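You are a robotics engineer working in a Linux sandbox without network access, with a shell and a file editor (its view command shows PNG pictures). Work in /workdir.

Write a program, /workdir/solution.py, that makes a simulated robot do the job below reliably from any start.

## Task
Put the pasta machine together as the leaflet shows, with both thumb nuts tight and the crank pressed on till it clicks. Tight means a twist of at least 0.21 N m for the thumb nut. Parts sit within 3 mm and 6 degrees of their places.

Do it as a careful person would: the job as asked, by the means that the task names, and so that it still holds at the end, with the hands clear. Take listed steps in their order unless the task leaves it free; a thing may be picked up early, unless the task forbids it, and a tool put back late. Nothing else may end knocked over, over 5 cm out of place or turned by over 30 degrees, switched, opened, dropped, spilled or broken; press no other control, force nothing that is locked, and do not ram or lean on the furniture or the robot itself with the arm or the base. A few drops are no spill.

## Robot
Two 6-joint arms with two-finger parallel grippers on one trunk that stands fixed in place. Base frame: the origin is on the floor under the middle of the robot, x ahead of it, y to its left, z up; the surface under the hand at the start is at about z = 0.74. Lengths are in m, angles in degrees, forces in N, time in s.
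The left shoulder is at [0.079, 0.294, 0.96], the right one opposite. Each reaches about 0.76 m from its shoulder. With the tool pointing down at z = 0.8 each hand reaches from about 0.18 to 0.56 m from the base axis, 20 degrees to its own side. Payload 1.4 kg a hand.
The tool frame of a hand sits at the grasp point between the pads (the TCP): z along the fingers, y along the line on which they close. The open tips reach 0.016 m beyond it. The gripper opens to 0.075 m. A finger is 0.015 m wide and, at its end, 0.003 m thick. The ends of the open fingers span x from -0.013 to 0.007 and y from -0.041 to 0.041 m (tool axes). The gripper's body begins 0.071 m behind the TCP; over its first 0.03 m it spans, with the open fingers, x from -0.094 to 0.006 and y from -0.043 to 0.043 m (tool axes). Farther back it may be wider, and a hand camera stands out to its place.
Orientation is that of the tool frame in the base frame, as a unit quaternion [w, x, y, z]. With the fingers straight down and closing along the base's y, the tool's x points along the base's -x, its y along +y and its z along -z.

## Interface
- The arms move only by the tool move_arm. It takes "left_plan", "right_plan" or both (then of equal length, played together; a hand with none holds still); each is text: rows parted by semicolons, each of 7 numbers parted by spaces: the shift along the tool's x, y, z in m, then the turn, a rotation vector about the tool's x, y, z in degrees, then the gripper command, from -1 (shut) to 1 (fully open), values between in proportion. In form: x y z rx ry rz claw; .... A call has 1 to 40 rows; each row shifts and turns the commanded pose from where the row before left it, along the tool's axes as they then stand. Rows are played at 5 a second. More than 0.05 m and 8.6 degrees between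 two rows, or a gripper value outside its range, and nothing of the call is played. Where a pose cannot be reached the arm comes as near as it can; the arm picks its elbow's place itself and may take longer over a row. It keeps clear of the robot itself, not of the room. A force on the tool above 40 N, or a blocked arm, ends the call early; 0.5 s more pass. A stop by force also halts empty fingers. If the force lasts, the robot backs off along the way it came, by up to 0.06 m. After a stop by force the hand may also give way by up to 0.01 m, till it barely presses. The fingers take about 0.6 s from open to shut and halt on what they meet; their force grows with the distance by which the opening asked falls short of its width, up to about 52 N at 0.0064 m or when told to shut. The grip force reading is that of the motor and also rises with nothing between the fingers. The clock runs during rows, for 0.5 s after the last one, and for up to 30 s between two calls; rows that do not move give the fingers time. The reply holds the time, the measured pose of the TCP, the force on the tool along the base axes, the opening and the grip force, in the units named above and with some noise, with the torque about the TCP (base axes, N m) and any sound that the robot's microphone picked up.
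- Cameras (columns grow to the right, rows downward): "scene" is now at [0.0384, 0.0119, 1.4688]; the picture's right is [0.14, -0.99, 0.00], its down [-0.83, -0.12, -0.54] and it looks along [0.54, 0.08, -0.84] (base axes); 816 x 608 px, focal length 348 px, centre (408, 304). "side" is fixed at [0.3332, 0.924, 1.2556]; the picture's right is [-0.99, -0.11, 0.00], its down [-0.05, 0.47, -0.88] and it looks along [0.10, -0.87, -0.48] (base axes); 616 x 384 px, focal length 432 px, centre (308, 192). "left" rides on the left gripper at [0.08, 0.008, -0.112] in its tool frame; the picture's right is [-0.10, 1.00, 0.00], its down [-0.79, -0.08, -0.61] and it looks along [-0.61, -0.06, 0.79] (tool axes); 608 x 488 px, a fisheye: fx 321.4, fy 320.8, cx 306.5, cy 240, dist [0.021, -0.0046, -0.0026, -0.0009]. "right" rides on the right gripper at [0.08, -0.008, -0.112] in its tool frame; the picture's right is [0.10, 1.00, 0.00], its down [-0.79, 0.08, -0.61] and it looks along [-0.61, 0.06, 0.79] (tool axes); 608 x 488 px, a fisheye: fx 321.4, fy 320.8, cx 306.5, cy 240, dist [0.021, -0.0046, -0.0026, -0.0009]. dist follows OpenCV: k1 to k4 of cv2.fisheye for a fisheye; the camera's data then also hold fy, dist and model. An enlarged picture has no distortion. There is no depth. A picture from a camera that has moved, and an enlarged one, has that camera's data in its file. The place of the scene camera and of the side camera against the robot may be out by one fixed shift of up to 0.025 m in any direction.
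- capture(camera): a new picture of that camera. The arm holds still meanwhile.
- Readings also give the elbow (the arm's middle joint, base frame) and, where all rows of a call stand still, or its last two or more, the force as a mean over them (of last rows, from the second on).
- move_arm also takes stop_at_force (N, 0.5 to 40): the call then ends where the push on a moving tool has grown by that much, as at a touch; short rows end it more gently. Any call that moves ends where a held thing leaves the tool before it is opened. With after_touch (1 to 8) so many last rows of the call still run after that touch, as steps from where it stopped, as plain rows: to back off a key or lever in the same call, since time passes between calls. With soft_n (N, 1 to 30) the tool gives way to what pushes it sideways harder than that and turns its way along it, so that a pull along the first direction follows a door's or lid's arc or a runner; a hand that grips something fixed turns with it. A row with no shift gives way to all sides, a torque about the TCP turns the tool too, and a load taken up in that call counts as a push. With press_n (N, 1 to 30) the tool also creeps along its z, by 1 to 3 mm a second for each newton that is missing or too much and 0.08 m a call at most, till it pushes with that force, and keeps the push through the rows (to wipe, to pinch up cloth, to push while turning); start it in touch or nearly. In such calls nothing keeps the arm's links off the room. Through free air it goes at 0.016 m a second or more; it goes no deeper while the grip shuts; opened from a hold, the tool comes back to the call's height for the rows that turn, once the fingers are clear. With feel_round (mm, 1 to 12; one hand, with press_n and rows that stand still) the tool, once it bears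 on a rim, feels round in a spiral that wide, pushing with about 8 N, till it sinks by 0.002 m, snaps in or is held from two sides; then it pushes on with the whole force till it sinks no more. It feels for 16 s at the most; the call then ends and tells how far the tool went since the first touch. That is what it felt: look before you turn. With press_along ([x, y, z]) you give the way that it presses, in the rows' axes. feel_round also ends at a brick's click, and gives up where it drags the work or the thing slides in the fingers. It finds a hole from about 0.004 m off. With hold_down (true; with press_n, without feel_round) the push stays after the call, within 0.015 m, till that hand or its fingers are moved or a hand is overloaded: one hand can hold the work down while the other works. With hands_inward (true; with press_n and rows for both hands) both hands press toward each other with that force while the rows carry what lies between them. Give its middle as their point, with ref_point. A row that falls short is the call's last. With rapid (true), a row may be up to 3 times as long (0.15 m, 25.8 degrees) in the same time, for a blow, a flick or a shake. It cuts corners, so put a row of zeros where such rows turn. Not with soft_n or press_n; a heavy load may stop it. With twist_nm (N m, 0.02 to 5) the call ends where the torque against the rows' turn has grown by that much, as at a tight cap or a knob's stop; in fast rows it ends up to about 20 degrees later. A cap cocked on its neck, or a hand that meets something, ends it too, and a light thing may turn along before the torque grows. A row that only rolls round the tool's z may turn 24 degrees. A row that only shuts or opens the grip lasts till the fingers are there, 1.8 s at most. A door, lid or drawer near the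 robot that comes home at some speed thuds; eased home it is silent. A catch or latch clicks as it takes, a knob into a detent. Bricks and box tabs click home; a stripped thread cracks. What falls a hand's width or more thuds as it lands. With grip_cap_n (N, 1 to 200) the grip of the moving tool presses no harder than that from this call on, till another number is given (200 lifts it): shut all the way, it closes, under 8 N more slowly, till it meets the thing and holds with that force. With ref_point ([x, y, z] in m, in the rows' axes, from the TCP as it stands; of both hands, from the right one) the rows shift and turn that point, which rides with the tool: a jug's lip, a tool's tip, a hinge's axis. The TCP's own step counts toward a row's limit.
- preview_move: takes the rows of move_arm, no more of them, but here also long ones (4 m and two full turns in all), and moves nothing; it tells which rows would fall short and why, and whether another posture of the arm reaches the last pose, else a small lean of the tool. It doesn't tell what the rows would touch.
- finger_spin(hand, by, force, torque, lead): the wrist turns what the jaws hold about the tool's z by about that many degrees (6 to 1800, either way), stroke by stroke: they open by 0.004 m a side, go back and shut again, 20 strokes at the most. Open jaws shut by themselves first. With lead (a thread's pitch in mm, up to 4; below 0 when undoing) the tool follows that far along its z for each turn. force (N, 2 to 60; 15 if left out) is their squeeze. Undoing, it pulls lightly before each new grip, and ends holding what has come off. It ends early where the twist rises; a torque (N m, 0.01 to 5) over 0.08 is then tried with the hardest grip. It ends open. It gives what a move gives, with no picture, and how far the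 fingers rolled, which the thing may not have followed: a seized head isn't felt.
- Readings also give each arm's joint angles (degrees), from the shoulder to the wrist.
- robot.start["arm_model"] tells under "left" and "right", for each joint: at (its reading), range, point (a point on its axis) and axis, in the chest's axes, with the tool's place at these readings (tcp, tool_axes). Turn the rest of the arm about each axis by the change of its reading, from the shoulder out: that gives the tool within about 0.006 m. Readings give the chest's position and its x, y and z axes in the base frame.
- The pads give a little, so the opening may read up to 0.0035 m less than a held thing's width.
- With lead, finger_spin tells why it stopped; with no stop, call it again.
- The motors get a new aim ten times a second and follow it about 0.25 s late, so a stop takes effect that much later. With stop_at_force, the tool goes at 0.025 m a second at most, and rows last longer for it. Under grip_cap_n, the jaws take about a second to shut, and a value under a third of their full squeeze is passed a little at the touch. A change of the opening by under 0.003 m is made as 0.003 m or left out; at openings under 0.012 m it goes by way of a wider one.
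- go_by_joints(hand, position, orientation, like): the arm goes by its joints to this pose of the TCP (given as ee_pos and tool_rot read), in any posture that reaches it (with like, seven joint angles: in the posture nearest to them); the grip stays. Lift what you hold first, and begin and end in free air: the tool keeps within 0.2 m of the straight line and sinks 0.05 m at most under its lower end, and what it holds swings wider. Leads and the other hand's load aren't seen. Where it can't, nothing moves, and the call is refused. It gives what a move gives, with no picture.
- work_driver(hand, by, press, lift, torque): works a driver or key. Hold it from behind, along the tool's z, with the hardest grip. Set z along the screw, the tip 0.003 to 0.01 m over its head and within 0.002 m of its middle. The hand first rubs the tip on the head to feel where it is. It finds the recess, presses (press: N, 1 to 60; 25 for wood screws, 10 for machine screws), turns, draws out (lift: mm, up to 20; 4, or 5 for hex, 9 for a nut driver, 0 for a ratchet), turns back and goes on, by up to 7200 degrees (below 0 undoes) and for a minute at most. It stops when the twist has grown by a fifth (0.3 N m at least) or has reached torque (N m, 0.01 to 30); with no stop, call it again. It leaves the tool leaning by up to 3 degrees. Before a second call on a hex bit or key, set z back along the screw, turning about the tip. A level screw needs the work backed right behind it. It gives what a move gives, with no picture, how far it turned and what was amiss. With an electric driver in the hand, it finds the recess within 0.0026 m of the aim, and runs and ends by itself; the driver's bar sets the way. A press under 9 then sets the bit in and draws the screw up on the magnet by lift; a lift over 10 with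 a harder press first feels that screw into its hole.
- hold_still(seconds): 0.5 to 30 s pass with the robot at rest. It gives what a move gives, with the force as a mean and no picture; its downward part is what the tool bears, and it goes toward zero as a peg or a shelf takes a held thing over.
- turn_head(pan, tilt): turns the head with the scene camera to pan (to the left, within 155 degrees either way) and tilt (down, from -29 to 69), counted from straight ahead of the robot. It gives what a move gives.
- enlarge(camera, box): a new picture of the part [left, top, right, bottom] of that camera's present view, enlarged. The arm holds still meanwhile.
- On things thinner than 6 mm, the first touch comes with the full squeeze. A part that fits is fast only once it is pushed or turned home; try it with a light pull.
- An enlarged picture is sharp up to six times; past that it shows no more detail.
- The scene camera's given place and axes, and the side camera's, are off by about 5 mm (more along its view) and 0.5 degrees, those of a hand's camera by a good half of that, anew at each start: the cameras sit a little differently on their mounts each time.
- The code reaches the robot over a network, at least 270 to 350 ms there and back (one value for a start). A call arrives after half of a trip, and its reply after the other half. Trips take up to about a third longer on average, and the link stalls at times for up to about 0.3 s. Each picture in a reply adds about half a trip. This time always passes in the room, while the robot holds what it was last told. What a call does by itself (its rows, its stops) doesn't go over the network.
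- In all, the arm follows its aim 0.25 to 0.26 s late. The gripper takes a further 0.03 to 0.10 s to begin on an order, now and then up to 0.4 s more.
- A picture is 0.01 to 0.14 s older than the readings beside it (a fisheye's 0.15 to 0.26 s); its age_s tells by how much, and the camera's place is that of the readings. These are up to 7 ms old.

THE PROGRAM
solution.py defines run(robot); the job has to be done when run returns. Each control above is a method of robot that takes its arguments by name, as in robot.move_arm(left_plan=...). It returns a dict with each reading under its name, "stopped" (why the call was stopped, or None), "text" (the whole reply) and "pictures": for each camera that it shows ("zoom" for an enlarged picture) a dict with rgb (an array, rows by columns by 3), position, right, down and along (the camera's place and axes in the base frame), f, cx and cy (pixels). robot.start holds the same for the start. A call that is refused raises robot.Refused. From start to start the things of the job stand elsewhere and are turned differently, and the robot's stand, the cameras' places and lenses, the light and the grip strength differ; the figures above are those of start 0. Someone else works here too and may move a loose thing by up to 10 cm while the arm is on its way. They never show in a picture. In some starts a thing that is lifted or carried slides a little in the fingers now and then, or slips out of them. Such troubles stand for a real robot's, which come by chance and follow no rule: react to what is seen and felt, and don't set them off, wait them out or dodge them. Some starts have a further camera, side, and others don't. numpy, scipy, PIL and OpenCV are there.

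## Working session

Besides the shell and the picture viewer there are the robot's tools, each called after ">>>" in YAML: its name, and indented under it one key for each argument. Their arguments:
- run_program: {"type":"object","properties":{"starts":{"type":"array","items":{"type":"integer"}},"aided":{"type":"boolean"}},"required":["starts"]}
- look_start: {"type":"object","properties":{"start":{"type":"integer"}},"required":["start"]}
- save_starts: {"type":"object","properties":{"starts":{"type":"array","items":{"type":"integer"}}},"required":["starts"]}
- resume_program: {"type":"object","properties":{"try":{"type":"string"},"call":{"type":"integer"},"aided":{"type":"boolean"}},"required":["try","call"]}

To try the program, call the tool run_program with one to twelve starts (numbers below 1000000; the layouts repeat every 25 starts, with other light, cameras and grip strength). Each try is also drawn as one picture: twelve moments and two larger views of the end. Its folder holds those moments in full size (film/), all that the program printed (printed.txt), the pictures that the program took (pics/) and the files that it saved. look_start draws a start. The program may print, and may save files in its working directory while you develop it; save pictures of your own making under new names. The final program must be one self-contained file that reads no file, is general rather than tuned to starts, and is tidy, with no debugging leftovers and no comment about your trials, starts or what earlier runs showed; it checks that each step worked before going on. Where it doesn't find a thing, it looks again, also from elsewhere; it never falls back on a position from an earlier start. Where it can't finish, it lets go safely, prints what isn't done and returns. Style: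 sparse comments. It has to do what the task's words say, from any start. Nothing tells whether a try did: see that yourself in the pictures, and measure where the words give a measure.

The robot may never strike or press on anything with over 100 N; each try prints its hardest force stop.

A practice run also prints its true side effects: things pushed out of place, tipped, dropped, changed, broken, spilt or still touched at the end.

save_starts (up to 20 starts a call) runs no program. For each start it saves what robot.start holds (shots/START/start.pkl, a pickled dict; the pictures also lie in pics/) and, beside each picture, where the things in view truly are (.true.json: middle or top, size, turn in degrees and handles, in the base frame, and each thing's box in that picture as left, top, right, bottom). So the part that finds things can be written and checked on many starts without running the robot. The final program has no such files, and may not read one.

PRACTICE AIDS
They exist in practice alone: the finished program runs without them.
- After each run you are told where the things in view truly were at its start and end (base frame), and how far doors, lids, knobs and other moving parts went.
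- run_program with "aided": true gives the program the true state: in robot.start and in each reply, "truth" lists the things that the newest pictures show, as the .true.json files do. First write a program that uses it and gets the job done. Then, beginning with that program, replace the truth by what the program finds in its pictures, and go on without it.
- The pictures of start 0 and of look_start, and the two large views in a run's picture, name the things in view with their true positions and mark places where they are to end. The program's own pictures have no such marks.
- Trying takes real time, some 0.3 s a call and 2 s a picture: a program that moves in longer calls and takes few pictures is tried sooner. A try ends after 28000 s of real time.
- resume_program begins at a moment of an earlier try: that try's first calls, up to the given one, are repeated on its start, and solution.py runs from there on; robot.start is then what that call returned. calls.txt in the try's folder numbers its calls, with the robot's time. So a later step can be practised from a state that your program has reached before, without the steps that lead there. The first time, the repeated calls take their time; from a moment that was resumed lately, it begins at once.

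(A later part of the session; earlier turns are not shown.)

```bash
cd /workdir; cat src/80_fit.py
```

```text
# ---------------------------------------------------------------- putting a part into its seat

def landmarks(arm, machine, F, place, others):
    """Points round a place in the machine, and the nearest of its edges that the hand's camera sees."""
    lens = arm.lens.placed(arm.camera_at(arm.q))
    points = outline(lens, machine, F, [(hand_shape(arm.opening), arm.pose), *others], step=8).points
    nearest = np.argsort(np.linalg.norm(points - place, axis=1))[:70]
    return apply(F, np.vstack([place + 0.025 * CUBE, points[nearest]]))


class Approach:
    """A held part on its way into a seat, with the frame as this hand's camera places it."""

    def __init__(self, job, arm, seat, option):
        self.job, self.arm, self.seat, self.frame = job, arm, seat, job.scene.frame
        self.tool, self.like, self.load = seat.options.tools[option], seat.options.parts[option], arm.load

    @property
    def place(self):
        return self.seat.kind.nearest(self.like, self.tool @ self.load.pose)

    def aim(self, distance, aside=np.zeros(3), yaw=0):
        """The tool pose that holds the part at a distance from its seat."""
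        turned = turn(self.seat.way, yaw, self.like[:3, 3])
        return self.frame @ shift(self.seat.way * distance + aside) @ turned @ self.place @ inv(self.load.pose)

    def offset(self):
        """How far the part is from its seat along the way in, and how far to the side."""
        away = (inv(self.frame) @ self.arm.pose @ self.load.pose)[:3, 3] - self.like[:3, 3]
        return away @ self.seat.way, away - (away @ self.seat.way) * self.seat.way

    def shortfall(self):
        """How far from its seat the part stays because the fingers, as they hold it, come to rest on the machine."""
        scene, levels = self.job.scene, np.arange(0, self.seat.entry + 0.014, MM)
        tools = scene.frame @ inv(self.frame) @ np.array([self.aim(level) for level in levels])
        points = scene.points(apply(scene.frame, self.like[:3, 3]), self.load.part)
        return (levels + MM)[clearance(tools, self.load.width, self.load.width, points) < 0].max(initial=0)

    def look(self, first=False):
        """Measures anew where the machine stands and how the part sits in the hand."""
        arm, part = self.arm, self.arm.load.part
        machine, others = self.job.scene.machine(self.frame)
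        around = landmarks(arm, machine, self.frame, self.seat.back(self.seat.entry)[:3, 3], [part.body, *others])
        view, hand = arm.look(np.vstack([around, padded(part.kind.shape, arm.pose @ arm.load.pose, 5 * MM)]))
        self.job.study_load(arm, view, [(machine, self.frame), *others])
        self.load, doubt = arm.load, 1 + lean_of(arm.pose) / 20
        spread = np.r_[8, 8, doubt, [0.3 * doubt] * 2, 1.5] if first else doubt * np.array([0.5, 0.5, 0.3, 0.1, 0.1, 0.3])
        reach = 0.015 if first else 3 * MM
        found = refine(view, machine, self.frame, spread, [hand, part.body, *others], reach, 1.2 * MM, 0.3 * first)
        seat = self.seat.pose[:3, 3]  #dev
        show("aim", view, [(machine, found.pose), part.body], [hand, *others], found.support, (apply(found.pose, seat) - apply(self.frame, seat)) / MM, np.degrees(logm(found.pose @ inv(self.frame))))  #dev
        if found.support > 0.25:
            self.frame = found.pose
        elif first:
            raise Trouble("the frame is not where it was")

    def line_up(self):
        job, arm, entry = self.job, self.arm, self.seat.entry
        note("shortfall", self.shortfall() / MM)  #dev
        if self.shortfall() > 0.6 * entry:
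            raise Trouble(f"the {self.seat.label} sits badly in the hand")
        back = self.frame[:3, :3] @ self.seat.side_step + 0.025 * Z
        job.travel(arm, job.backed(arm, self.aim(entry + 0.014), back, arm.opening), 3 * MM)
        self.look(True)
        job.scene.set_frame(self.frame)
        arm.go(self.aim(entry + 0.014), 1.5 * MM)
        arm.go(self.aim(entry + 6 * MM), MM, 0.004, 2)
        note("hover", self.offset()[0] / MM, self.offset()[1] / MM, arm.sag)  #dev
        self.look()
        mark(job, "hover", approach=self)  #dev

    def advance(self, *legs, step=0.004, push=0):
        poses, path = [self.arm.pose, *(self.aim(*leg) for leg in legs)], []
        for start, end in zip(poses, poses[1:]):
            path += list(self.arm.straight(end, step, start))
        force = (-push * self.frame[:3, :3] @ self.seat.way, self.load.pose[:3, 3])
        stopped = self.arm.follow(path, [[force]] * len(path))
        self.job.check_load(self.arm)
        if stopped:
            raise Trouble(f"the {self.arm.name} arm was stopped: {stopped}")
        return self.offset()

    def shove(self, level, aside):
        """Bears on the part a little harder, and rocks it."""
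        round_about = [aside + 3 * MM * unit(spiral(i, self.seat.way)) for i in range(1, 5)]
        return self.advance(*((level - 3 * MM, side) for side in (*round_about, aside)), step=0.008, push=3)

    def feed(self, level):
        """Pushes the part in gently; where it is caught, shoves it, or lifts it and tries a little to the side."""
        stroke, misses, lag, home = 8 * MM, 0, np.zeros(3), 1.2 * self.seat.stop + 2.2 * MM + 0.8 * self.shortfall()
        for _ in range(19):
            aside, yaw = 0.62 * MM * spiral(misses, self.seat.way), 0.3 * np.sqrt(misses) * np.sin(1.7 * misses)
            goal, lifts = max(level - stroke, -5 * MM), [(level + 5 * MM, aside + lag, yaw)] * (stroke < 0.01)
            level, landed = self.advance(*lifts, (goal, aside + lag, yaw))
            note("peck", misses, goal / MM, "->", level / MM, aside / MM, landed / MM, np.degrees(logm(inv(self.frame) @ self.arm.pose @ self.arm.load.pose @ inv(self.place))))  #dev
            caught = level > goal + 3.5 * MM
            if level < home + 2 * MM or (caught and misses % 2):
                before, (level, beside) = level, self.shove(level, landed)
                note("shove", level / MM, beside / MM)  #dev
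                if level < before - 4 * MM:
                    caught, lag = False, beside - aside
            if level < home or (caught and misses % 4 == 3):
                near = level < home  #dev
                self.look()
                level = self.offset()[0]
                note("home?" if near else "level", level / MM, self.offset()[1] / MM)  #dev
                if level < home + 0.6 * MM:
                    return
            stroke, misses = 7 * MM if caught else 0.018, misses + caught
            lag = lag + 0.4 * caught * np.clip(aside - landed, -1.5 * MM, 1.5 * MM)
        raise Trouble(f"the {self.seat.label} does not go in")

    def thread(self):
        """Sets a nut on its stud and turns it a little, until a light pull no longer lifts it."""
        above = self.seat.entry + 4 * MM
        start, end = max(((12, -12), (24, 0), (0, -24), (4, -4)), key=lambda yaws: min(3, *self.arm.solve(
            np.array([self.aim(above, yaw=yaw) for yaw in yaws]))[1]))
        for misses in range(12):
            aside = 0.8 * MM * spiral(misses)
            down = self.advance((above, aside, start), (MM, aside, start), (MM, aside, end), step=0.003)[0]
            up = self.advance((down + 9 * MM, aside, end))[0]
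            note("thread", misses, down / MM, up / MM, self.offset()[1] / MM)  #dev
            if up < down + 3.5 * MM and down < self.seat.entry - 2 * MM:
                return
            if misses % 3 == 2:
                self.look()
        raise Trouble(f"the {self.seat.label} does not take")

    def lower(self):
        """Leads the crank's handle down in a light grip; left to swing, the crank would creep off its shaft."""
        arm, scene, inward = self.arm, self.job.scene, -self.frame[:3, 0]
        tool, points = shift(2 * MM * inward) @ arm.pose, scene.points(arm.pose[:3, 3], self.load.part)
        ways = [lowered(arm, tool, tool @ self.load.pose, tilt, np.linspace(0, 1, 17)[1:], points) for tilt in TILTS]
        tools = max((tools[:np.cumprod(free).sum()] for tools, free in ways), key=len)
        note("lower", [np.cumprod(free).sum() for _, free in ways])  #dev
        if len(tools):
            arm.grip(0, 7)
            stopped = arm.follow(arm.joints(tools), [[(3 * inward, np.zeros(3))]] * len(tools))
            note("lowered", stopped, untwist(inv(tools[-1]) @ arm.pose)[:3] / MM, np.degrees(untwist(inv(tools[-1]) @ arm.pose)[3:]), arm.opening / MM, arm.value("finger_force"))  #dev
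            show("lowered", arm.look()[0], [])  #dev

    def insert(self, begun):
        """Feeds the part in, if need be a second time; a part that slips out here may still be in its seat."""
        for last in (False, True):
            if last or not begun:
                self.line_up()
            try:
                if self.seat.kind.name == "nut":
                    return self.thread()
                self.feed(min(self.offset()[0], self.seat.entry + MM))
                return self.lower() if self.seat.kind.name == "crank" else None
            except Trouble:
                if not self.arm.load:
                    self.job.scene.parts.append(self.load.part)
                    return
                self.advance((self.seat.entry + 0.014, self.offset()[1]))
                if last:
                    raise


class Fitter(Handler):
    def mount(self, arm, seat, option):
        """Puts the held part into its seat, lets go and looks; if it is not home, takes it once more."""
        approach, part, clicks = Approach(self, arm, seat, option), arm.load.part, self.link.clicks
        for again in (False, True):
            approach.insert(again)
            load, arm.load, crank, short = approach.load, None, seat.kind.name == "crank", approach.shortfall()
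            arm.follow([arm.q])
            part.seat, seat.part = seat.pose if crank else approach.place, part
            seat.fast = not seat.stop or (crank and self.link.clicks > clicks)
            self.scene.set_frame(approach.frame)
            self.let_go(arm, 0.04 if crank else load.width + FREE_GAP + MM)
            G, M = self.confirm(arm, seat)
            if again or seat.stop or seat.holds(M, part.seat):
                return
            note("AGAIN", seat.label)  #dev
            tool = G @ shift(short * seat.way) @ M @ inv(load.pose)
            try:
                self.grasp(arm, part, tool, load.width + 2 * MM)
            except Trouble:
                self.confirm(arm, seat)
                return
            part.seat, seat.part, seat.fast = None, None, False
            arm.load = load._replace(pose=self.squared(inv(arm.pose) @ G @ M, load.pose))
            approach.load, approach.frame = arm.load, G

    def confirm(self, arm, seat):
        """Inspects a fitted part, if need be from farther off; a seat that is plainly empty counts as empty again."""
        expected = 0.6 * seat.stop * (not seat.fast)
        absent, present = (0.22, 0.33) if seat.kind.round or seat.stop else (0.36, 0.45)
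        for back in (0, 0.04):
            if back:
                self.withdraw(arm, -back * arm.pose[:3, 2])
            G, M, support = self.inspect(arm, seat, expected)
            if support > present:
                return G, M
        if support < absent:
            self.scene.lose(seat.part)
            seat.part, seat.fast = None, False
            raise Trouble(f"the {seat.label} is not in its seat")
        return G, seat.part.seat

    def inspect(self, arm, seat, expected=0.0):
        """The frame's pose and a fitted part's pose in it by the hand's camera, and their support (NaN if hidden)."""
        part, shape, F = seat.part, seat.kind.shape, self.scene.frame
        machine, others = self.scene.machine(F, part)
        crank = seat.kind.name == "crank"
        places, play = shift(seat.way * expected) @ part.seat @ spin(0, np.arange(0, 360, 30 if crank else 360)), 1 + crank
        around = landmarks(arm, machine, F, seat.pose[:3, 3], [(shape, F @ places[0]), *others])
        view, hand = arm.look(np.vstack([around, *(padded(shape, F @ place, 5 * MM) for place in places)]))
        spread = (3, 3, play ** 2 / 2, 0.2, 0.2, 1)
        G = refine(view, machine, F, spread, [hand, (shape, F @ places[0]), *others], 5 * MM * play, 1.2 * MM).pose
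        others, fits = [hand, (machine, G), *self.scene.machine(G, part)[1]], []
        for place in places:
            fits.append(refine(view, shape, G @ place, play * np.r_[1.5, 1.5, 2.5, 3, 3, 3], others, 6 * MM * play, MM, 0.4))
            if fits[-1].support > 0.35:
                break
        found = max(fits, key=lambda found: found.support)
        M = seat.kind.nearest(inv(G) @ found.pose, part.seat)
        show("seated", view, [(shape, found.pose), (machine, G)], [hand, *others[2:]], seat.label, found.support, (M - part.seat)[:3, 3] / MM, np.degrees(logm(M @ inv(part.seat))), in_view(view, shape, G @ places[0], [], others))  #dev
        return G, M, found.support if in_view(view, shape, G @ places[0], [], others) > 0.2 else np.nan

    def stroke_for(self, seat):
        """The arm, and the tool poses in the frame, for the longest stroke that turns a nut clockwise."""
        scene, best = self.scene, (0, None, None)
        points = scene.points(apply(scene.frame, seat.pose[:3, 3]), seat.part)
        for G, width, _ in grips_at((0, 0, 11.5), Y, 27, np.arange(-45, 46, 7.5), {10: 0}):
            G = shift(max(3.5 * MM - extremes(G[None], width)[0, :8, 2].min(), 0) * Z) @ G
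            tools = seat.pose @ spin(2, np.arange(0, -360, -7.5)) @ G
            free = clearance(scene.frame @ tools, width, width + 0.016, points) > 2 * MM
            for arm in self.arms:
                ok = np.tile(free & (arm.solve(scene.frame @ tools)[1] > 4), 2)
                for good, run in itertools.groupby(range(len(ok)), ok.__getitem__):
                    run = np.array(list(run)) % len(tools)
                    worth = good * min(len(run), 27) * (1 - lean_of(G) / 90) / (1 + norm(arm.pose[:3, 3] - seat.part.middle))
                    if worth > best[0] and len(run) > 2:
                        best = (worth, arm, tools[run[max(len(run) - 27, 0) // 2:][:27]])
        if best[1] is None:
            raise Trouble(f"no hand can turn the {seat.label}")
        return best[1:]

    def tighten(self, seat):
        """Runs a nut down stroke by stroke, until the wrist's give shows about 0.45 N m or the fingers slip."""
        arm, tools = self.stroke_for(seat)
        wide, middle = 0.043, len(tools) // 2
        note("stroke", arm.name, len(tools) * 7.5, lean_of(tools[0]))  #dev
        arm.set_opening(wide)
        self.travel(arm, self.backed(arm, self.scene.frame @ tools[middle], 0.04 * Z, wide), 3 * MM)
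        G, M, support = self.inspect(arm, seat, 3 * MM)
        centre = np.clip((M - seat.pose)[:3, 3], -MM, MM) * (X + Y) * (support > 0.35)
        path = arm.joints(G @ shift(centre) @ tools)
        arm.go(arm.tool_at(path[middle]), step=0.012)
        at, turned, strained, torque, peak = middle, 0, 0, 0.0, 0.0
        while turned < 2900 and strained < 150 and peak < 0.45:
            arm.run(path[at::-1], 1.5 * MM, 2)
            arm.grip(0)
            if not 0.022 < arm.opening < 0.030:
                self.let_go(arm, wide)
                raise Trouble(f"the {seat.label} was not gripped")
            at = 0
            while at < len(path) - 1 and strained < 150 and peak < 0.45:
                steps = path[at + 1:at + (3 if torque > 0.15 else 6)]
                arm.follow(steps)
                at, turned, torque = at + len(steps), turned + 7.5 * len(steps), arm.twist() / -tools[0, 2, 2]
                note("turn", turned, torque, arm.opening / MM, arm.value("ft_torque")[2], (arm.pose - arm.tool_at(path[at]))[:3, 3] / MM)  #dev
                if turned > 900 or torque > 0.3:
                    peak, strained = max(peak, torque), strained + 7.5 * len(steps) * bool(strained or torque > 0.22)
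            arm.grip(wide)
        self.let_go(arm, wide)
        _, M, support = self.inspect(arm, seat)
        note("tightened", turned, strained, peak)  #dev
        if peak < 0.3 or (support > 0.35 and (M - seat.pose)[2, 3] > 3.8 * MM):
            raise Trouble(f"the {seat.label} is not tight")
        seat.fast = True

    def poke(self, pokes, arm, others=()):
        """The cost of the arm's best way to push, and its tool pose in the frame."""
        scene, F = self.scene, self.scene.frame
        tools, costs = F @ pokes.tools, pokes.costs(arm, F[None], scene.fixtures)[0]
        around = gather([*scene.fixtures, *(part.body for part in scene.loose()), *others], F[:3, 3], 0, 0.6, scene.cloth)
        few = np.argsort(costs + scene.shunned(tools))[:min(np.isfinite(costs).sum(), 60)]
        for rank, i in enumerate(few):
            bodies = arm.bodies(arm.solve(tools[i])[0])[1:]
            room = min(shape.distance(apply(inv(M), around)).min() for shape, M in bodies)
            if room > (0.04 if others else 0.012):
                return costs[i] + rank / 20, pokes.tools[i]
        return np.inf, None

    def brace(self, arm, other):
        """Holds the machine down with the shut fingers, if they can get at it beside the other arm."""
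        arm.set_opening(0)
        for _ in range(4):
            tool = self.poke(BRACES, arm, other.bodies())[1]
            if tool is None:
                break
            T = self.scene.frame @ tool
            try:
                self.move(arm, self.backed(arm, T, 0.03 * Z, 0), 2 * MM, other.bodies())
            except Trouble:
                self.scene.failures.append(T)
                continue
            arm.touch(T, -Z, 6 * MM)
            q = arm.q
            for share in (0.5, 1):
                stopped = arm.bear(q, share * BRACES.force)
                note("brace", arm.name, share, stopped, (arm.pose - T)[:3, 3] / MM, arm.value("ft_force"))  #dev
            return True
        return False

    def poise(self, pokes, seat):
        """Sets the finger tips of the best placed hand on a fitted part; gives the arm, its pose, and the way back."""
        scene, ways = self.scene, [self.poke(pokes, arm) for arm in self.arms]
        side = int(np.argmin([cost for cost, _ in ways]))
        arm, tool, back = self.arms[side], ways[side][1], -unit(pokes.force)
        if tool is None:
            raise Trouble(f"no hand can push the {seat.label} home")
        scene.failures.append(scene.frame @ tool)
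        before = shift((seat.stop + 0.012) * back) @ tool
        arm.set_opening(pokes.opening or FULL_GAP)
        self.travel(arm, self.backed(arm, scene.frame @ before, scene.frame[:3, :3] @ back * 0.028, pokes.opening), 3 * MM)
        G = self.confirm(arm, seat)[0] if seat.stop else self.inspect(arm, seat)[0]
        arm.grip(pokes.opening)
        arm.go(G @ before, 1.5 * MM, 0.012)
        arm.touch(G @ tool, -G[:3, :3] @ back, 2 * MM)
        return arm, G @ tool, G[:3, :3] @ back

    def nudge(self, seat):
        """Pushes a gear back against its plate, in case it has crept along its shaft."""
        pokes = NUDGES[seat.label]
        arm, T, out = self.poise(pokes, seat)
        before = arm.pose  #dev
        arm.bear(arm.q, -norm(pokes.force) * out)
        note("nudged", seat.label, arm.name, lean_of(T), *(((P - T)[:3, 3] @ self.scene.frame[:3, :3]) / MM for P in (before, arm.pose)))  #dev
        self.ease(arm, out)

    def press(self, seat):
        """Pushes the crank on with the finger tips, ever harder, until it clicks."""
        clicks, braced = self.link.clicks, False
        arm, T, out = self.poise(PRESSES, seat)
        other = self.arms[arm is self.arms[0]]
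        try:
            braced = self.brace(other, arm)
            for force in range(6, 44, 3):
                away = (arm.pose - T)[:3, 3]
                if self.link.clicks > clicks or norm(np.cross(away, out)) > 9 * MM or away @ out < -0.018:
                    break
                stopped = arm.bear(arm.joints(shift(away @ out * out) @ T), -force * out)
                note("press", force, stopped, (arm.pose - T)[:3, 3] @ self.scene.frame[:3, :3] / MM, self.link.clicks, arm.value("ft_force") @ self.scene.frame[:3, :3], (arm.command - arm.read))  #dev
                if stopped:
                    break
        finally:
            seat.fast = self.link.clicks > clicks
            self.ease(arm, out)
            if braced:
                self.ease(other, Z)
        arm.grip(FULL_GAP)  #dev
        self.inspect(arm, seat)  #dev
        if not seat.fast:
            raise Trouble("the crank has not clicked")
```

```bash
cd /workdir; cat src/90_job.py
```

```text
# ---------------------------------------------------------------- the job

class Job(Fitter):
    def __init__(self, robot):
        super().__init__(robot)
        self.steps, self.surveyed, self.placed, self.recovered = rated_steps(), False, False, 0
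        self.gears = [seat for seat in itertools.chain(*self.steps) if seat.kind.name == "gear"]

    def open_seats(self):
        return [[seat for seat in step if not seat.fast] for step in self.steps if not all(seat.fast for seat in step)]

    def empty_seats(self):
        return [seat for step in self.steps for seat in step if seat.part is None]

    def place_frame(self):
        """Slides the frame to where the hands can best reach the seats that are still empty."""
        for _ in range(6):
            slides = Slides(self.scene, self.arms)
            leg = next(slides.legs(slides.best(self.empty_seats())), None)
            if leg is None:
                break
            self.pull(*leg)
            mark(self, "pulled")  #dev
        self.placed = True

    def goal(self, seat, part):
        """The ways to hold a part before its seat, with regard to what stands round the frame."""
        scene = self.scene
        options, away = seat.options.moved(scene.frame), scene.frame[:3, :3] @ seat.run_up
        around = [*scene.fixtures, *(other.body for other in scene.loose() if other is not part)]
        points = gather(around, apply(scene.frame, seat.pose[:3, 3]), 0, 0.27, scene.cloth)
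        room = np.minimum(*(clearance(shift(k * away) @ options.tools, options.widths, options.widths, points) for k in (0, 1)))
        options.costs = options.costs + room_costs(room, 8 * MM) + scene.shunned(options.tools)
        if seat.kind.name != "crank":
            return options.rate(self.arms, away)
        points = scene.points(apply(scene.frame, seat.pose[:3, 3]), part)
        free = [[lowered(arm, options.tools, options.parts, tilt, 1, points)[1] for tilt in TILTS] for arm in self.arms]
        return options.rate(self.arms, away, 5 * ~np.any(free, 1))

    def carry(self, part, start, leg, seat=None, goal=None):
        arm, tool = self.arms[leg.hold[0]], start.tools[start.best(leg.hold)]
        try:
            self.take(arm, part, leg.hold[1], tool)
            mark(self, "taken")  #dev
            onward = leg.depot or goal
            option = onward.best(leg.hold)
            tool = onward.tools[option]
            self.lay(arm, onward.parts[option]) if leg.depot else self.mount(arm, seat, option)
        except Trouble:
            self.scene.failures.append(tool)
            raise
        mark(self, "laid" if leg.depot else seat.label)  #dev

    def advance(self, seats):
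        """Takes the part that has the least choice of these seats, and fits it or lays it down on its way there."""
        scene, plans = self.scene, []
        for part in scene.loose():
            goals = [(seat, self.goal(seat, part)) for seat in seats if seat.kind is part.kind]
            if goals:
                start = takings(scene, self.arms, part)
                costs = np.array([(start.holds + goal.holds).min() for _, goal in goals])
                choice = -1 if scene.on_machine(*part.body) else min(np.sum(costs < RELAY + 3), 3)
                plans.append(((choice, costs.min()), part, start, goals))
        plans.sort(key=lambda plan: plan[0])
        for _, part, start, goals in plans:
            leg = first_leg(scene, self.arms, part, start.holds, np.min([goal.holds for _, goal in goals], 0))
            if np.isfinite(leg.cost):
                seat, goal = min(goals, key=lambda entry: entry[1].holds[leg.hold])
                note("plan", seat.label, part.middle, leg.cost, leg.hold, leg.depot is not None)  #dev
                return self.carry(part, start, leg, seat, goal)
        for _, part, _, _ in plans:
            if not part.checked:
                return self.examine(part)
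        for _, part, start, _ in plans:
            if not np.isfinite(start.holds.min()) and self.free(part):
                return
        unseen = [seat.kind for seat in seats if not scene.loose(seat.kind)]
        if unseen:
            return self.hunt(unseen[0])
        self.placed = False
        for _, part, _, _ in plans:
            part.checked = False
        raise Trouble(f"no way to fit the {seats[0].label}")

    def free(self, part):
        """Lays another part aside that keeps the hands from this one, or else drags this one within their reach."""
        scene = self.scene
        for other in sorted(scene.loose(), key=lambda other: norm(other.middle - part.middle))[1:5]:
            without = copy.copy(scene)
            without.parts = [p for p in scene.parts if p is not other]
            if np.isfinite(takings(without, self.arms, part).holds.min()):
                start = takings(scene, self.arms, other)
                goal = np.min([self.goal(seat, other).holds for seat in self.empty_seats() if seat.kind is other.kind], 0)
                leg = leg_aside(scene, self.arms, other, start.holds, goal, [part.middle])
                note("aside", other.kind.name, leg.cost, leg.hold)  #dev
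                if np.isfinite(leg.cost):
                    self.carry(other, start, leg)
                    return True
        raking = best_rake(scene, self.arms, part)
        if raking:
            self.rake(*raking)
        return bool(raking)

    def recover(self, kind):
        """Makes sure where a dropped part has gone, so that nothing else is fitted on top of it."""
        scene, self.recovered = self.scene, len(self.scene.dropped)
        for part in scene.loose(kind):
            try:
                if not part.checked and (part.merit < 0.35 or scene.on_machine(*part.body)):
                    self.examine(part)
            except Trouble:
                scene.parts.remove(part)
        if sum(part.kind is kind for part in scene.parts) < PARTS[kind.name]:
            self.hunt(kind)

    def proceed(self):
        """Does the next thing that the state of the job asks for."""
        seats = self.open_seats()[0]
        slack = [seat for seat in seats if seat.part]
        for arm in self.arms:
            if arm.load:
                return self.put_back(arm)
        if not self.surveyed:
            self.survey()
            self.surveyed = True
        for arm in self.arms:
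            if not arm.calibrated:
                self.calibrate(arm)
                mark(self, "calibrated")  #dev
        if self.recovered < len(self.scene.dropped):
            self.recover(self.scene.dropped[-1])
        elif not self.placed:
            self.place_frame()
        elif self.gears and any(seat.kind.name == "guard" for seat in seats):
            self.nudge(self.gears.pop())
        elif not slack:
            self.advance(seats)
        elif slack[0].kind.name == "nut":
            self.tighten(slack[0])
            mark(self, "tightened")  #dev
        else:
            self.press(slack[0])

    def assemble(self):
        setbacks, left = 0, None
        while self.open_seats() and setbacks < 12:
            try:
                self.proceed()
            except Exception as trouble:
                print(f"Setback: {trouble}.")
                note("SETBACK", trouble if isinstance(trouble, Trouble) else __import__("traceback").format_exc())  #dev
                setbacks += 4 if isinstance(trouble, Lost) else 1
                self.surveyed &= isinstance(trouble, Misjudged)
            if left != sum(map(len, self.open_seats())):
                setbacks, left = 0, sum(map(len, self.open_seats()))

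    def retire(self):
        """Lays down what is held and takes the hands away."""
        for arm in self.arms:
            for action in (self.put_back, self.put_back, self.set_down, self.park):
                try:
                    if arm.load or action == self.park:
                        action(arm)
                except Exception as trouble:
                    print(f"Setback: {trouble}.")


def run(robot):
    job = Job(robot)
    job.assemble()
    job.retire()
    undone = [seat.label for seat in itertools.chain(*job.open_seats())]
    print("Not done: " + ", ".join(undone) + "." if undone else "The pasta machine is assembled.")
```

```bash
cd /workdir; cat src/75_hands.py
```

```text
# ---------------------------------------------------------------- taking, laying down, and sliding the frame

Load = namedtuple("Load", "part pose width grip origin")


def padded(shape, M, margin):
    return apply(M, shape.corners + margin * np.sign(shape.corners - shape.middle))


def in_view(view, shape, M, near, others):
    """How much of a shape's outline, as the bodies near it leave it, is not hidden by the others too."""
    return len(outline(view, shape, M, near + others).points) / max(len(outline(view, shape, M, near).points), 1)


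def spiral(number, normal=Z):
    """Points of an even spiral in the plane through y across a normal."""
    return np.sqrt(number) * (np.cross(normal, Y) * np.cos(2.4 * number) + Y * np.sin(2.4 * number))


class Handler(Mover):
    def neighbours(self, part, radius=0.16):
        return [(shape, M) for shape, M in self.scene.bodies(part)
                if shape.bound.distance(apply(inv(M), [part.middle]))[0] < radius]

    def spot(self, arm, part):
        """Looks at a loose part from the hand, corrects its pose, and tells whether it was there."""
        kind, shape, scene = part.kind, part.kind.shape, self.scene
        view, hand = arm.look(padded(shape, part.pose, 0.012))
        others = [hand, *self.neighbours(part)]
        self.balance(arm, view, [part.body, *others])
        lowest = apply(part.pose, shape.skin())[:, 2].min() - kind.lift
        floor, rise = ((lambda xy: lowest), 6) if scene.on_machine(*part.body) else (scene.floor, 2)
        found = refine(view, shape, part.pose, (12, 12, rise, 6, 6, 8), others, 0.018, enough=0.55)
        merit, M = merit_of(view, shape, found, others), found.pose
        pixel = view.pixels(apply(M, shape.middle))[0]
        for enough, tilt, slanted, margin in ((0.7, 8, False, 0.07), (0.5, 15, True, 0.12)):
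            if merit < enough:
                rival, N = identify(view, kind, pixel, floor, others, tilt, slanted, 1.5 * rise)
                merit, M = (rival, N) if rival > merit + margin else (merit, M)
        show("spot", view, [(shape, M)], others, kind.name, merit, found.support, (apply(M, shape.middle) - part.middle) / MM, gap(kind.nearest(M, part.pose), part.pose)[1])  #dev
        there = merit > kind.least and not (merit < 0.45 and mistaken(view, kind, merit, M, floor, others))
        part.checked = there and merit > kind.least + 0.12
        if there:
            ray = apply(M, shape.middle) - view.pose[:3, 3]
            part.pose, part.merit = shift(ray * scene.gap_under(kind, M) / -4 / ray[2]) @ kind.nearest(M, part.pose), merit
        if not part.checked:
            scene.phantoms.append((kind, part.middle))
        return there

    def examine(self, part):
        """Takes a close look at a loose part from where it is best seen."""
        points = apply(part.pose, part.kind.shape.corners) * (1, 1, 0) + (0, 0, part.middle[2])
        arm, _ = self.vantage(points + 3 * MM * unit(points - part.middle), np.ones(len(points)))
        if arm and not self.spot(arm, part):
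            raise Trouble(f"the {part.kind.name} is not where it was seen")
        part.checked = True

    def scan(self, arm, kind, points):
        """The parts of a kind that a hand's camera shows round some points; unclear ones get a look from elsewhere."""
        scene = self.scene
        view, hand = arm.look(points)
        self.balance(arm, view, [hand, *scene.bodies()])
        hints = scene.strays(view, kind, [hand]) if norm(points.mean(0) - scene.frame[:3, 3]) < 0.2 else []
        found = search(view, kind, 1, circle(points.mean(0), 0.15), scene.floor, [hand, *scene.bodies()], 8, hints)
        found = [Part(kind, M, merit) for merit, M in found[:2] if merit > 0.7 * kind.least]
        show("hunt", view, [part.body for part in found], [hand], kind.name, points.mean(0), [part.merit for part in found])  #dev
        for part in [part for part in found if self.spot(arm, part)]:
            first = part.merit
            with suppress(Trouble):
                if first < kind.least + 0.3:
                    self.examine(part)
                part.merit += (first - part.merit) / 3
                yield part

    def hunt(self, kind):
        """Looks for a part with the hands' cameras, first where the head's view is blocked."""
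        scene, doubtful = self.scene, []
        cells = grid_over(scene.region, 0.025)
        cells = np.c_[cells, scene.floor(cells) + 0.01][within(scene.region, cells)]
        cells[FRAME.distance(apply(inv(scene.frame), cells)) < 0, 2] += 0.012
        needs = (1.06 - in_sight(scene.bodies(), scene.eye[:3, 3], cells)) * np.exp(-18 * scene.remoteness(kind, cells))
        needs *= in_sight(scene.bodies(), np.r_[scene.region.mean(0), 9], cells)
        near = np.linalg.norm(cells[:, None] - cells, axis=2) < 0.13
        for _ in range(20):
            patch, arm, seen = np.flatnonzero(near[np.argmax(near @ needs)] * needs), None, False
            with suppress(Trouble):
                arm, seen = self.vantage(cells[patch], needs[patch])
            needs[patch] *= np.where(seen, 0.01, 0.3)
            for part in self.scan(arm, kind, cells[patch]) if arm else ():
                if part.merit > kind.least + 0.14:
                    return scene.parts.append(part)
                doubtful.append(part)
        if not doubtful:
            raise Lost(f"no {kind.name} was found")
        scene.parts.append(max(doubtful, key=lambda part: part.merit * scene.trust(kind, part.pose)))

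    def rake(self, arm, part, T, stroke):
        """Drags a part along the table with the shut finger tips on its top."""
        self.scene.failures.append(T)
        arm.set_opening(0)
        self.travel(arm, self.backed(arm, T, 0.04 * Z, 0), 3 * MM)
        arm.go(shift(0.01 * Z) @ T, 1.5 * MM)
        arm.touch(T, -Z, 3 * MM)
        start = arm.pose
        arm.bear(arm.q, -RAKING * Z)
        path = arm.straight(shift(stroke) @ start, 5 * MM, start)
        stopped = arm.follow(path, [[(RAKING * (0.4 * unit(stroke) - Z), TIP)]] * len(path))
        note("raked", stopped, (start - T)[:3, 3] / MM, stroke / MM, (arm.pose - start)[:3, 3] / MM, arm.value("ft_force"))  #dev
        part.pose = shift((arm.pose - start)[:3, 3] * (1, 1, 0)) @ part.pose
        self.ease(arm, Z)
        self.examine(part)

    def ease(self, arm, away):
        arm.follow(np.linspace(arm.command - arm.sag, arm.q, 5)[1:])
        self.withdraw(arm, 0.035 * away)

    def take(self, arm, part, grip, T):
        """Looks at a part, takes it by the grip of this number near the tool pose T, and lifts it."""
        width = GRIPS[part.kind.name].widths[grip]
        arm.claw = 1.0
        self.travel(arm, self.backed(arm, T, -STAND_OFF * T[:3, 2], width + TAKE_GAP), 4 * MM)
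        if not self.spot(arm, part):
            raise Trouble(f"the {part.kind.name} is not where it was seen")
        options = takings(self.scene, [arm], part)
        apart = np.linalg.norm((options.tools - T)[:, :3, :3], axis=(1, 2))
        costs = np.where((options.index == grip) & (apart < 0.6), options.rated[0] + 4 * apart, np.inf)
        if not np.isfinite(costs.min(initial=np.inf)) or gap(options.tools[costs.argmin()], T)[0] > 0.02:
            raise Misjudged(f"the {part.kind.name} lies otherwise than planned for")
        T, like = options.tools[costs.argmin()], options.parts[costs.argmin()]
        openings = np.minimum(width + TAKE_GAP + np.arange(0, 15, 2) * MM, FULL_GAP)
        tools, skin = np.array([T] * len(openings)), apply(part.pose, part.kind.shape.skin(2 * MM))
        rooms = [clearance(tools, openings, openings, points) for points in (skin, self.scene.points(part.middle, part))]
        arm.set_opening(openings[np.argmax(np.minimum(np.min(rooms, 0), 6 * MM))])
        arm.go(T @ shift(-0.022 * Z), 1.5 * MM)
        self.grasp(arm, part, T, width)
        part.pose, tool = like, arm.pose
        held = self.squared(inv(tool) @ like, inv(GRIPS[part.kind.name].tools[grip]))
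        arm.load = Load(part, held, arm.opening, grip, like)
        self.withdraw(arm, LIFT * Z, 4 * MM)
        note("lifted", arm.opening / MM, arm.sag, arm.value("ft_force"))  #dev
        self.study_load(arm, first=True)
        M, skin = tool @ arm.load.pose, part.kind.shape.skin()
        arm.load = arm.load._replace(origin=shift(Z * (apply(like, skin)[:, 2].min() - apply(M, skin)[:, 2].min())) @ M)

    def grasp(self, arm, part, T, width):
        arm.go(T, 1.2 * MM, 0.008)
        note("at grip", untwist(inv(T) @ arm.pose)[:3] / MM, arm.sag)  #dev
        arm.grip(0)
        note("gripped", arm.opening / MM, width / MM, untwist(inv(T) @ arm.pose)[:3] / MM)  #dev
        if not -5 * MM < arm.opening - width < 2.5 * MM:
            part.checked = False
            self.let_go(arm, width + TAKE_GAP)
            raise Trouble(f"the {part.kind.name} was not gripped")

    @staticmethod
    def squared(held, planned):
        """A part's pose in the hand, once the fingers have turned and centred it."""
        M = swing(held[:3, :3] @ planned[1, :3], Y) @ held
        return shift(-apply(M, inv(planned)[:3, 3])[1] * Y) @ M

    def check_load(self, arm):
        part = arm.load.part
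        if arm.opening < arm.load.width - 3.5 * MM:
            arm.load = None
            self.scene.lose(part)
            raise Trouble(f"the {part.kind.name} has slipped out of the hand")
        part.pose = arm.pose @ arm.load.pose

    def study_load(self, arm, view=None, bodies=(), first=False):
        """Measures how the part sits in the hand; its distance counts for less where it is partly hidden."""
        self.check_load(arm)
        part, held = arm.load[:2]
        shape, hand = part.kind.shape, [(hand_shape(arm.opening), UPRIGHT)]
        view = view or arm.look(padded(shape, arm.pose @ held, 5 * MM))[0]
        view, others = view.placed(inv(arm.pose) @ view.pose), [(other, inv(arm.pose) @ M) for other, M in bodies]
        found = fit(view, shape, held, np.repeat([0.4, 0.7], 3), hand + others, 0.4 * MM)
        if first or found.support < 0.6:
            moved = refine(view, shape, held, (3, 1, 3, 2, 6, 2), hand + others, 6 * MM, MM, enough=0.55)
            found = moved if first or moved.support * moved.length > 1.3 * found.support * found.length + 3 else found
        M, middle, share = part.kind.nearest(found.pose, held), apply(held, shape.middle), in_view(view, shape, held, hand, others)
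        change, ray = apply(M, shape.middle) - middle, unit(middle - view.pose[:3, 3])
        trust = 1 if first else share ** 2 if norm(np.cross(change, ray)) > 1.5 * MM else share ** 4 / 2
        show("held", view, [(shape, found.pose)], hand + others, part.kind.name, found.support, change / MM, np.degrees(logm(M @ inv(held))), share, trust)  #dev
        if found.support > 0.25:
            arm.load = arm.load._replace(pose=shift((min(trust, 1) - 1) * (change @ ray) * ray) @ M)
        self.check_load(arm)

    def let_go(self, arm, opening, back=0.045):
        """Opens the hand and draws it back."""
        if arm.load:
            arm.load.part.pose = arm.pose @ arm.load.pose
        arm.load = None
        arm.grip(opening)
        self.withdraw(arm, -back * arm.pose[:3, 2])

    def lay(self, arm, M):
        """Lays the held part down at the pose M, or a little beside it if it comes to rest too high there."""
        part, lowest = arm.load.part, 7 * MM
        self.travel(arm, self.backed(arm, M @ inv(arm.load.pose), LIFT * Z, arm.opening))
        self.study_load(arm)
        for misses in range(9):
            N = shift(1.6 * MM * spiral(misses % 6)) @ M
            T = N @ inv(arm.load.pose)
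            arm.go(shift(8 * MM * Z) @ T, 1.5 * MM, 0.012)
            arm.touch(T, -Z, 4 * MM)
            self.check_load(arm)
            height = (arm.pose - T)[2, 3]
            note("laid", misses, (arm.pose - T)[:3, 3] / MM)  #dev
            if height < (3 if part.kind.round else 5 + misses) * MM or (misses > 3 and height < lowest + MM):
                self.let_go(arm, arm.load.width + TAKE_GAP, STAND_OFF)
                part.pose = N
                return
            lowest = min(lowest, height)
        self.withdraw(arm, LIFT * Z)
        raise Trouble(f"the {part.kind.name} does not come to rest")

    def choose_spot(self, arm):
        """Chooses a bare spot to put the held part back on."""
        part, _, _, grip, origin = arm.load
        holds = np.full((len(self.arms), len(GRIPS[part.kind.name].costs)), np.inf)
        holds[self.arms.index(arm), grip] = 0
        leg = leg_aside(self.scene, self.arms, part, holds, holds, [origin[:3, 3]])
        if np.isfinite(leg.cost):
            arm.load = arm.load._replace(origin=leg.depot.parts[leg.depot.best(leg.hold)])

    def put_back(self, arm):
        """Lays the held part down where it was taken from, unless that was on the machine or has failed."""
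        self.check_load(arm)
        if self.scene.on_machine(arm.load.part.kind.shape, arm.load.origin):
            self.choose_spot(arm)
        try:
            self.lay(arm, arm.load.origin)
        except Trouble:
            if arm.load:
                self.choose_spot(arm)
            raise

    def set_down(self, arm):
        """Lowers the held part until it rests on something, and lets go."""
        T = arm.pose
        while T[2, 3] > TABLE_Z and (arm.pose - T)[2, 3] < 5 * MM and arm.solve(shift(-0.01 * Z) @ T)[1] > 1:
            T = shift(-0.01 * Z) @ T
            arm.follow(arm.joints([T]))
        self.let_go(arm, arm.load.width + TAKE_GAP)

    def check_frame(self, arm, reach=0.02):
        """Corrects the frame's pose by a picture from the hand."""
        view, hand = arm.look(padded(FRAME, self.scene.frame, 0))
        found = self.sight(arm, view, hand, reach)
        show("frame", view, [(FRAME, found.pose)], [hand], found.support, gap(found.pose, self.scene.frame))  #dev
        if found.support < 0.3:
            raise Trouble("the frame is not where it was")
        self.scene.set_frame(found.pose)

    def pull(self, arm, hold, poses):
        """Grips a side plate and slides the frame through some poses."""
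        scene = self.scene
        arm.claw = 1.0
        T = scene.frame @ hold
        self.travel(arm, self.backed(arm, T, 0.085 * Z, 0.034))
        self.check_frame(arm)
        T = scene.frame @ hold
        arm.set_opening(0.034)
        arm.go(shift(0.04 * Z) @ T, 3 * MM)
        arm.go(T, 2 * MM)
        arm.grip(0)
        try:
            if not 7 * MM < arm.opening < 15 * MM:
                raise Trouble("the frame was not gripped")
            self.drag(arm, poses, np.array([-np.sign(hold[0, 3]) * FRAME.hi[0], 0, 0]))
        finally:
            arm.follow([arm.q] * 2)
            arm.grip(0.034)
            self.withdraw(arm, 0.07 * Z)
        self.locate_frame()

    def drag(self, arm, poses, heel):
        """Takes most of the weight off the gripped side, so that the frame slides on its far edge, the heel."""
        scene, held = self.scene, inv(arm.pose) @ self.scene.frame
        poses = [blend(poses[max(i - 1, 0)], poses[i + 1], 0.5) for i in range(1, len(poses) - 1)] + [poses[-1]]
        lift, pull, done, still = 11.0, 5.0, 0, 0
        for _ in range(2 * len(poses) + 6):
            chunk, before = np.array(poses[done:done + 3]), scene.frame
            moves = np.diff([apply(M, heel) for M in (before, *chunk)], axis=0)
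            forces = [[(lift * Z, np.zeros(3)), (pull * move / max(norm(move), 0.01), apply(held, heel))] for move in moves]
            stopped = arm.follow(arm.joints(chunk @ inv(held)), forces)
            yaw = turn(Z, heading(arm.pose[:3, 1]) - heading(inv(held)[:3, 1]))
            scene.set_frame(shift(arm.pose[:3, 3]) @ yaw @ shift(-inv(held)[:3, 3]))
            rise = arm.pose[2, 3] - TABLE_Z - inv(held)[2, 3]
            lag = (apply(chunk[-1], heel) - apply(scene.frame, heel)) @ unit(moves[-1])
            distance, degrees = gap(scene.frame, chunk[-1])
            note("pulled", done, len(poses), distance / MM, degrees, rise / MM, lag / MM, lift, pull, arm.opening / MM, arm.value("ft_force"), stopped)  #dev
            still = still + 1 if norm(apply(before, heel) - apply(scene.frame, heel)) < MM else 0
            if stopped or distance > 0.07 or still > 4:
                break
            lift = np.clip(lift + np.clip((3 * MM - rise) * 300, -2, 1), 5, 14)
            pull = np.clip(pull + 100 * lag, 2, 9)
            if done + 3 >= len(poses) and distance < 0.012 and degrees < 5:
                return
            done = min(done + (3 if distance < 0.025 and degrees < 15 else 2 if distance < 0.04 else 0), len(poses) - 1)
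        if gap(scene.frame, poses[-1])[0] > 0.02:
            raise Trouble("the frame sticks")
```

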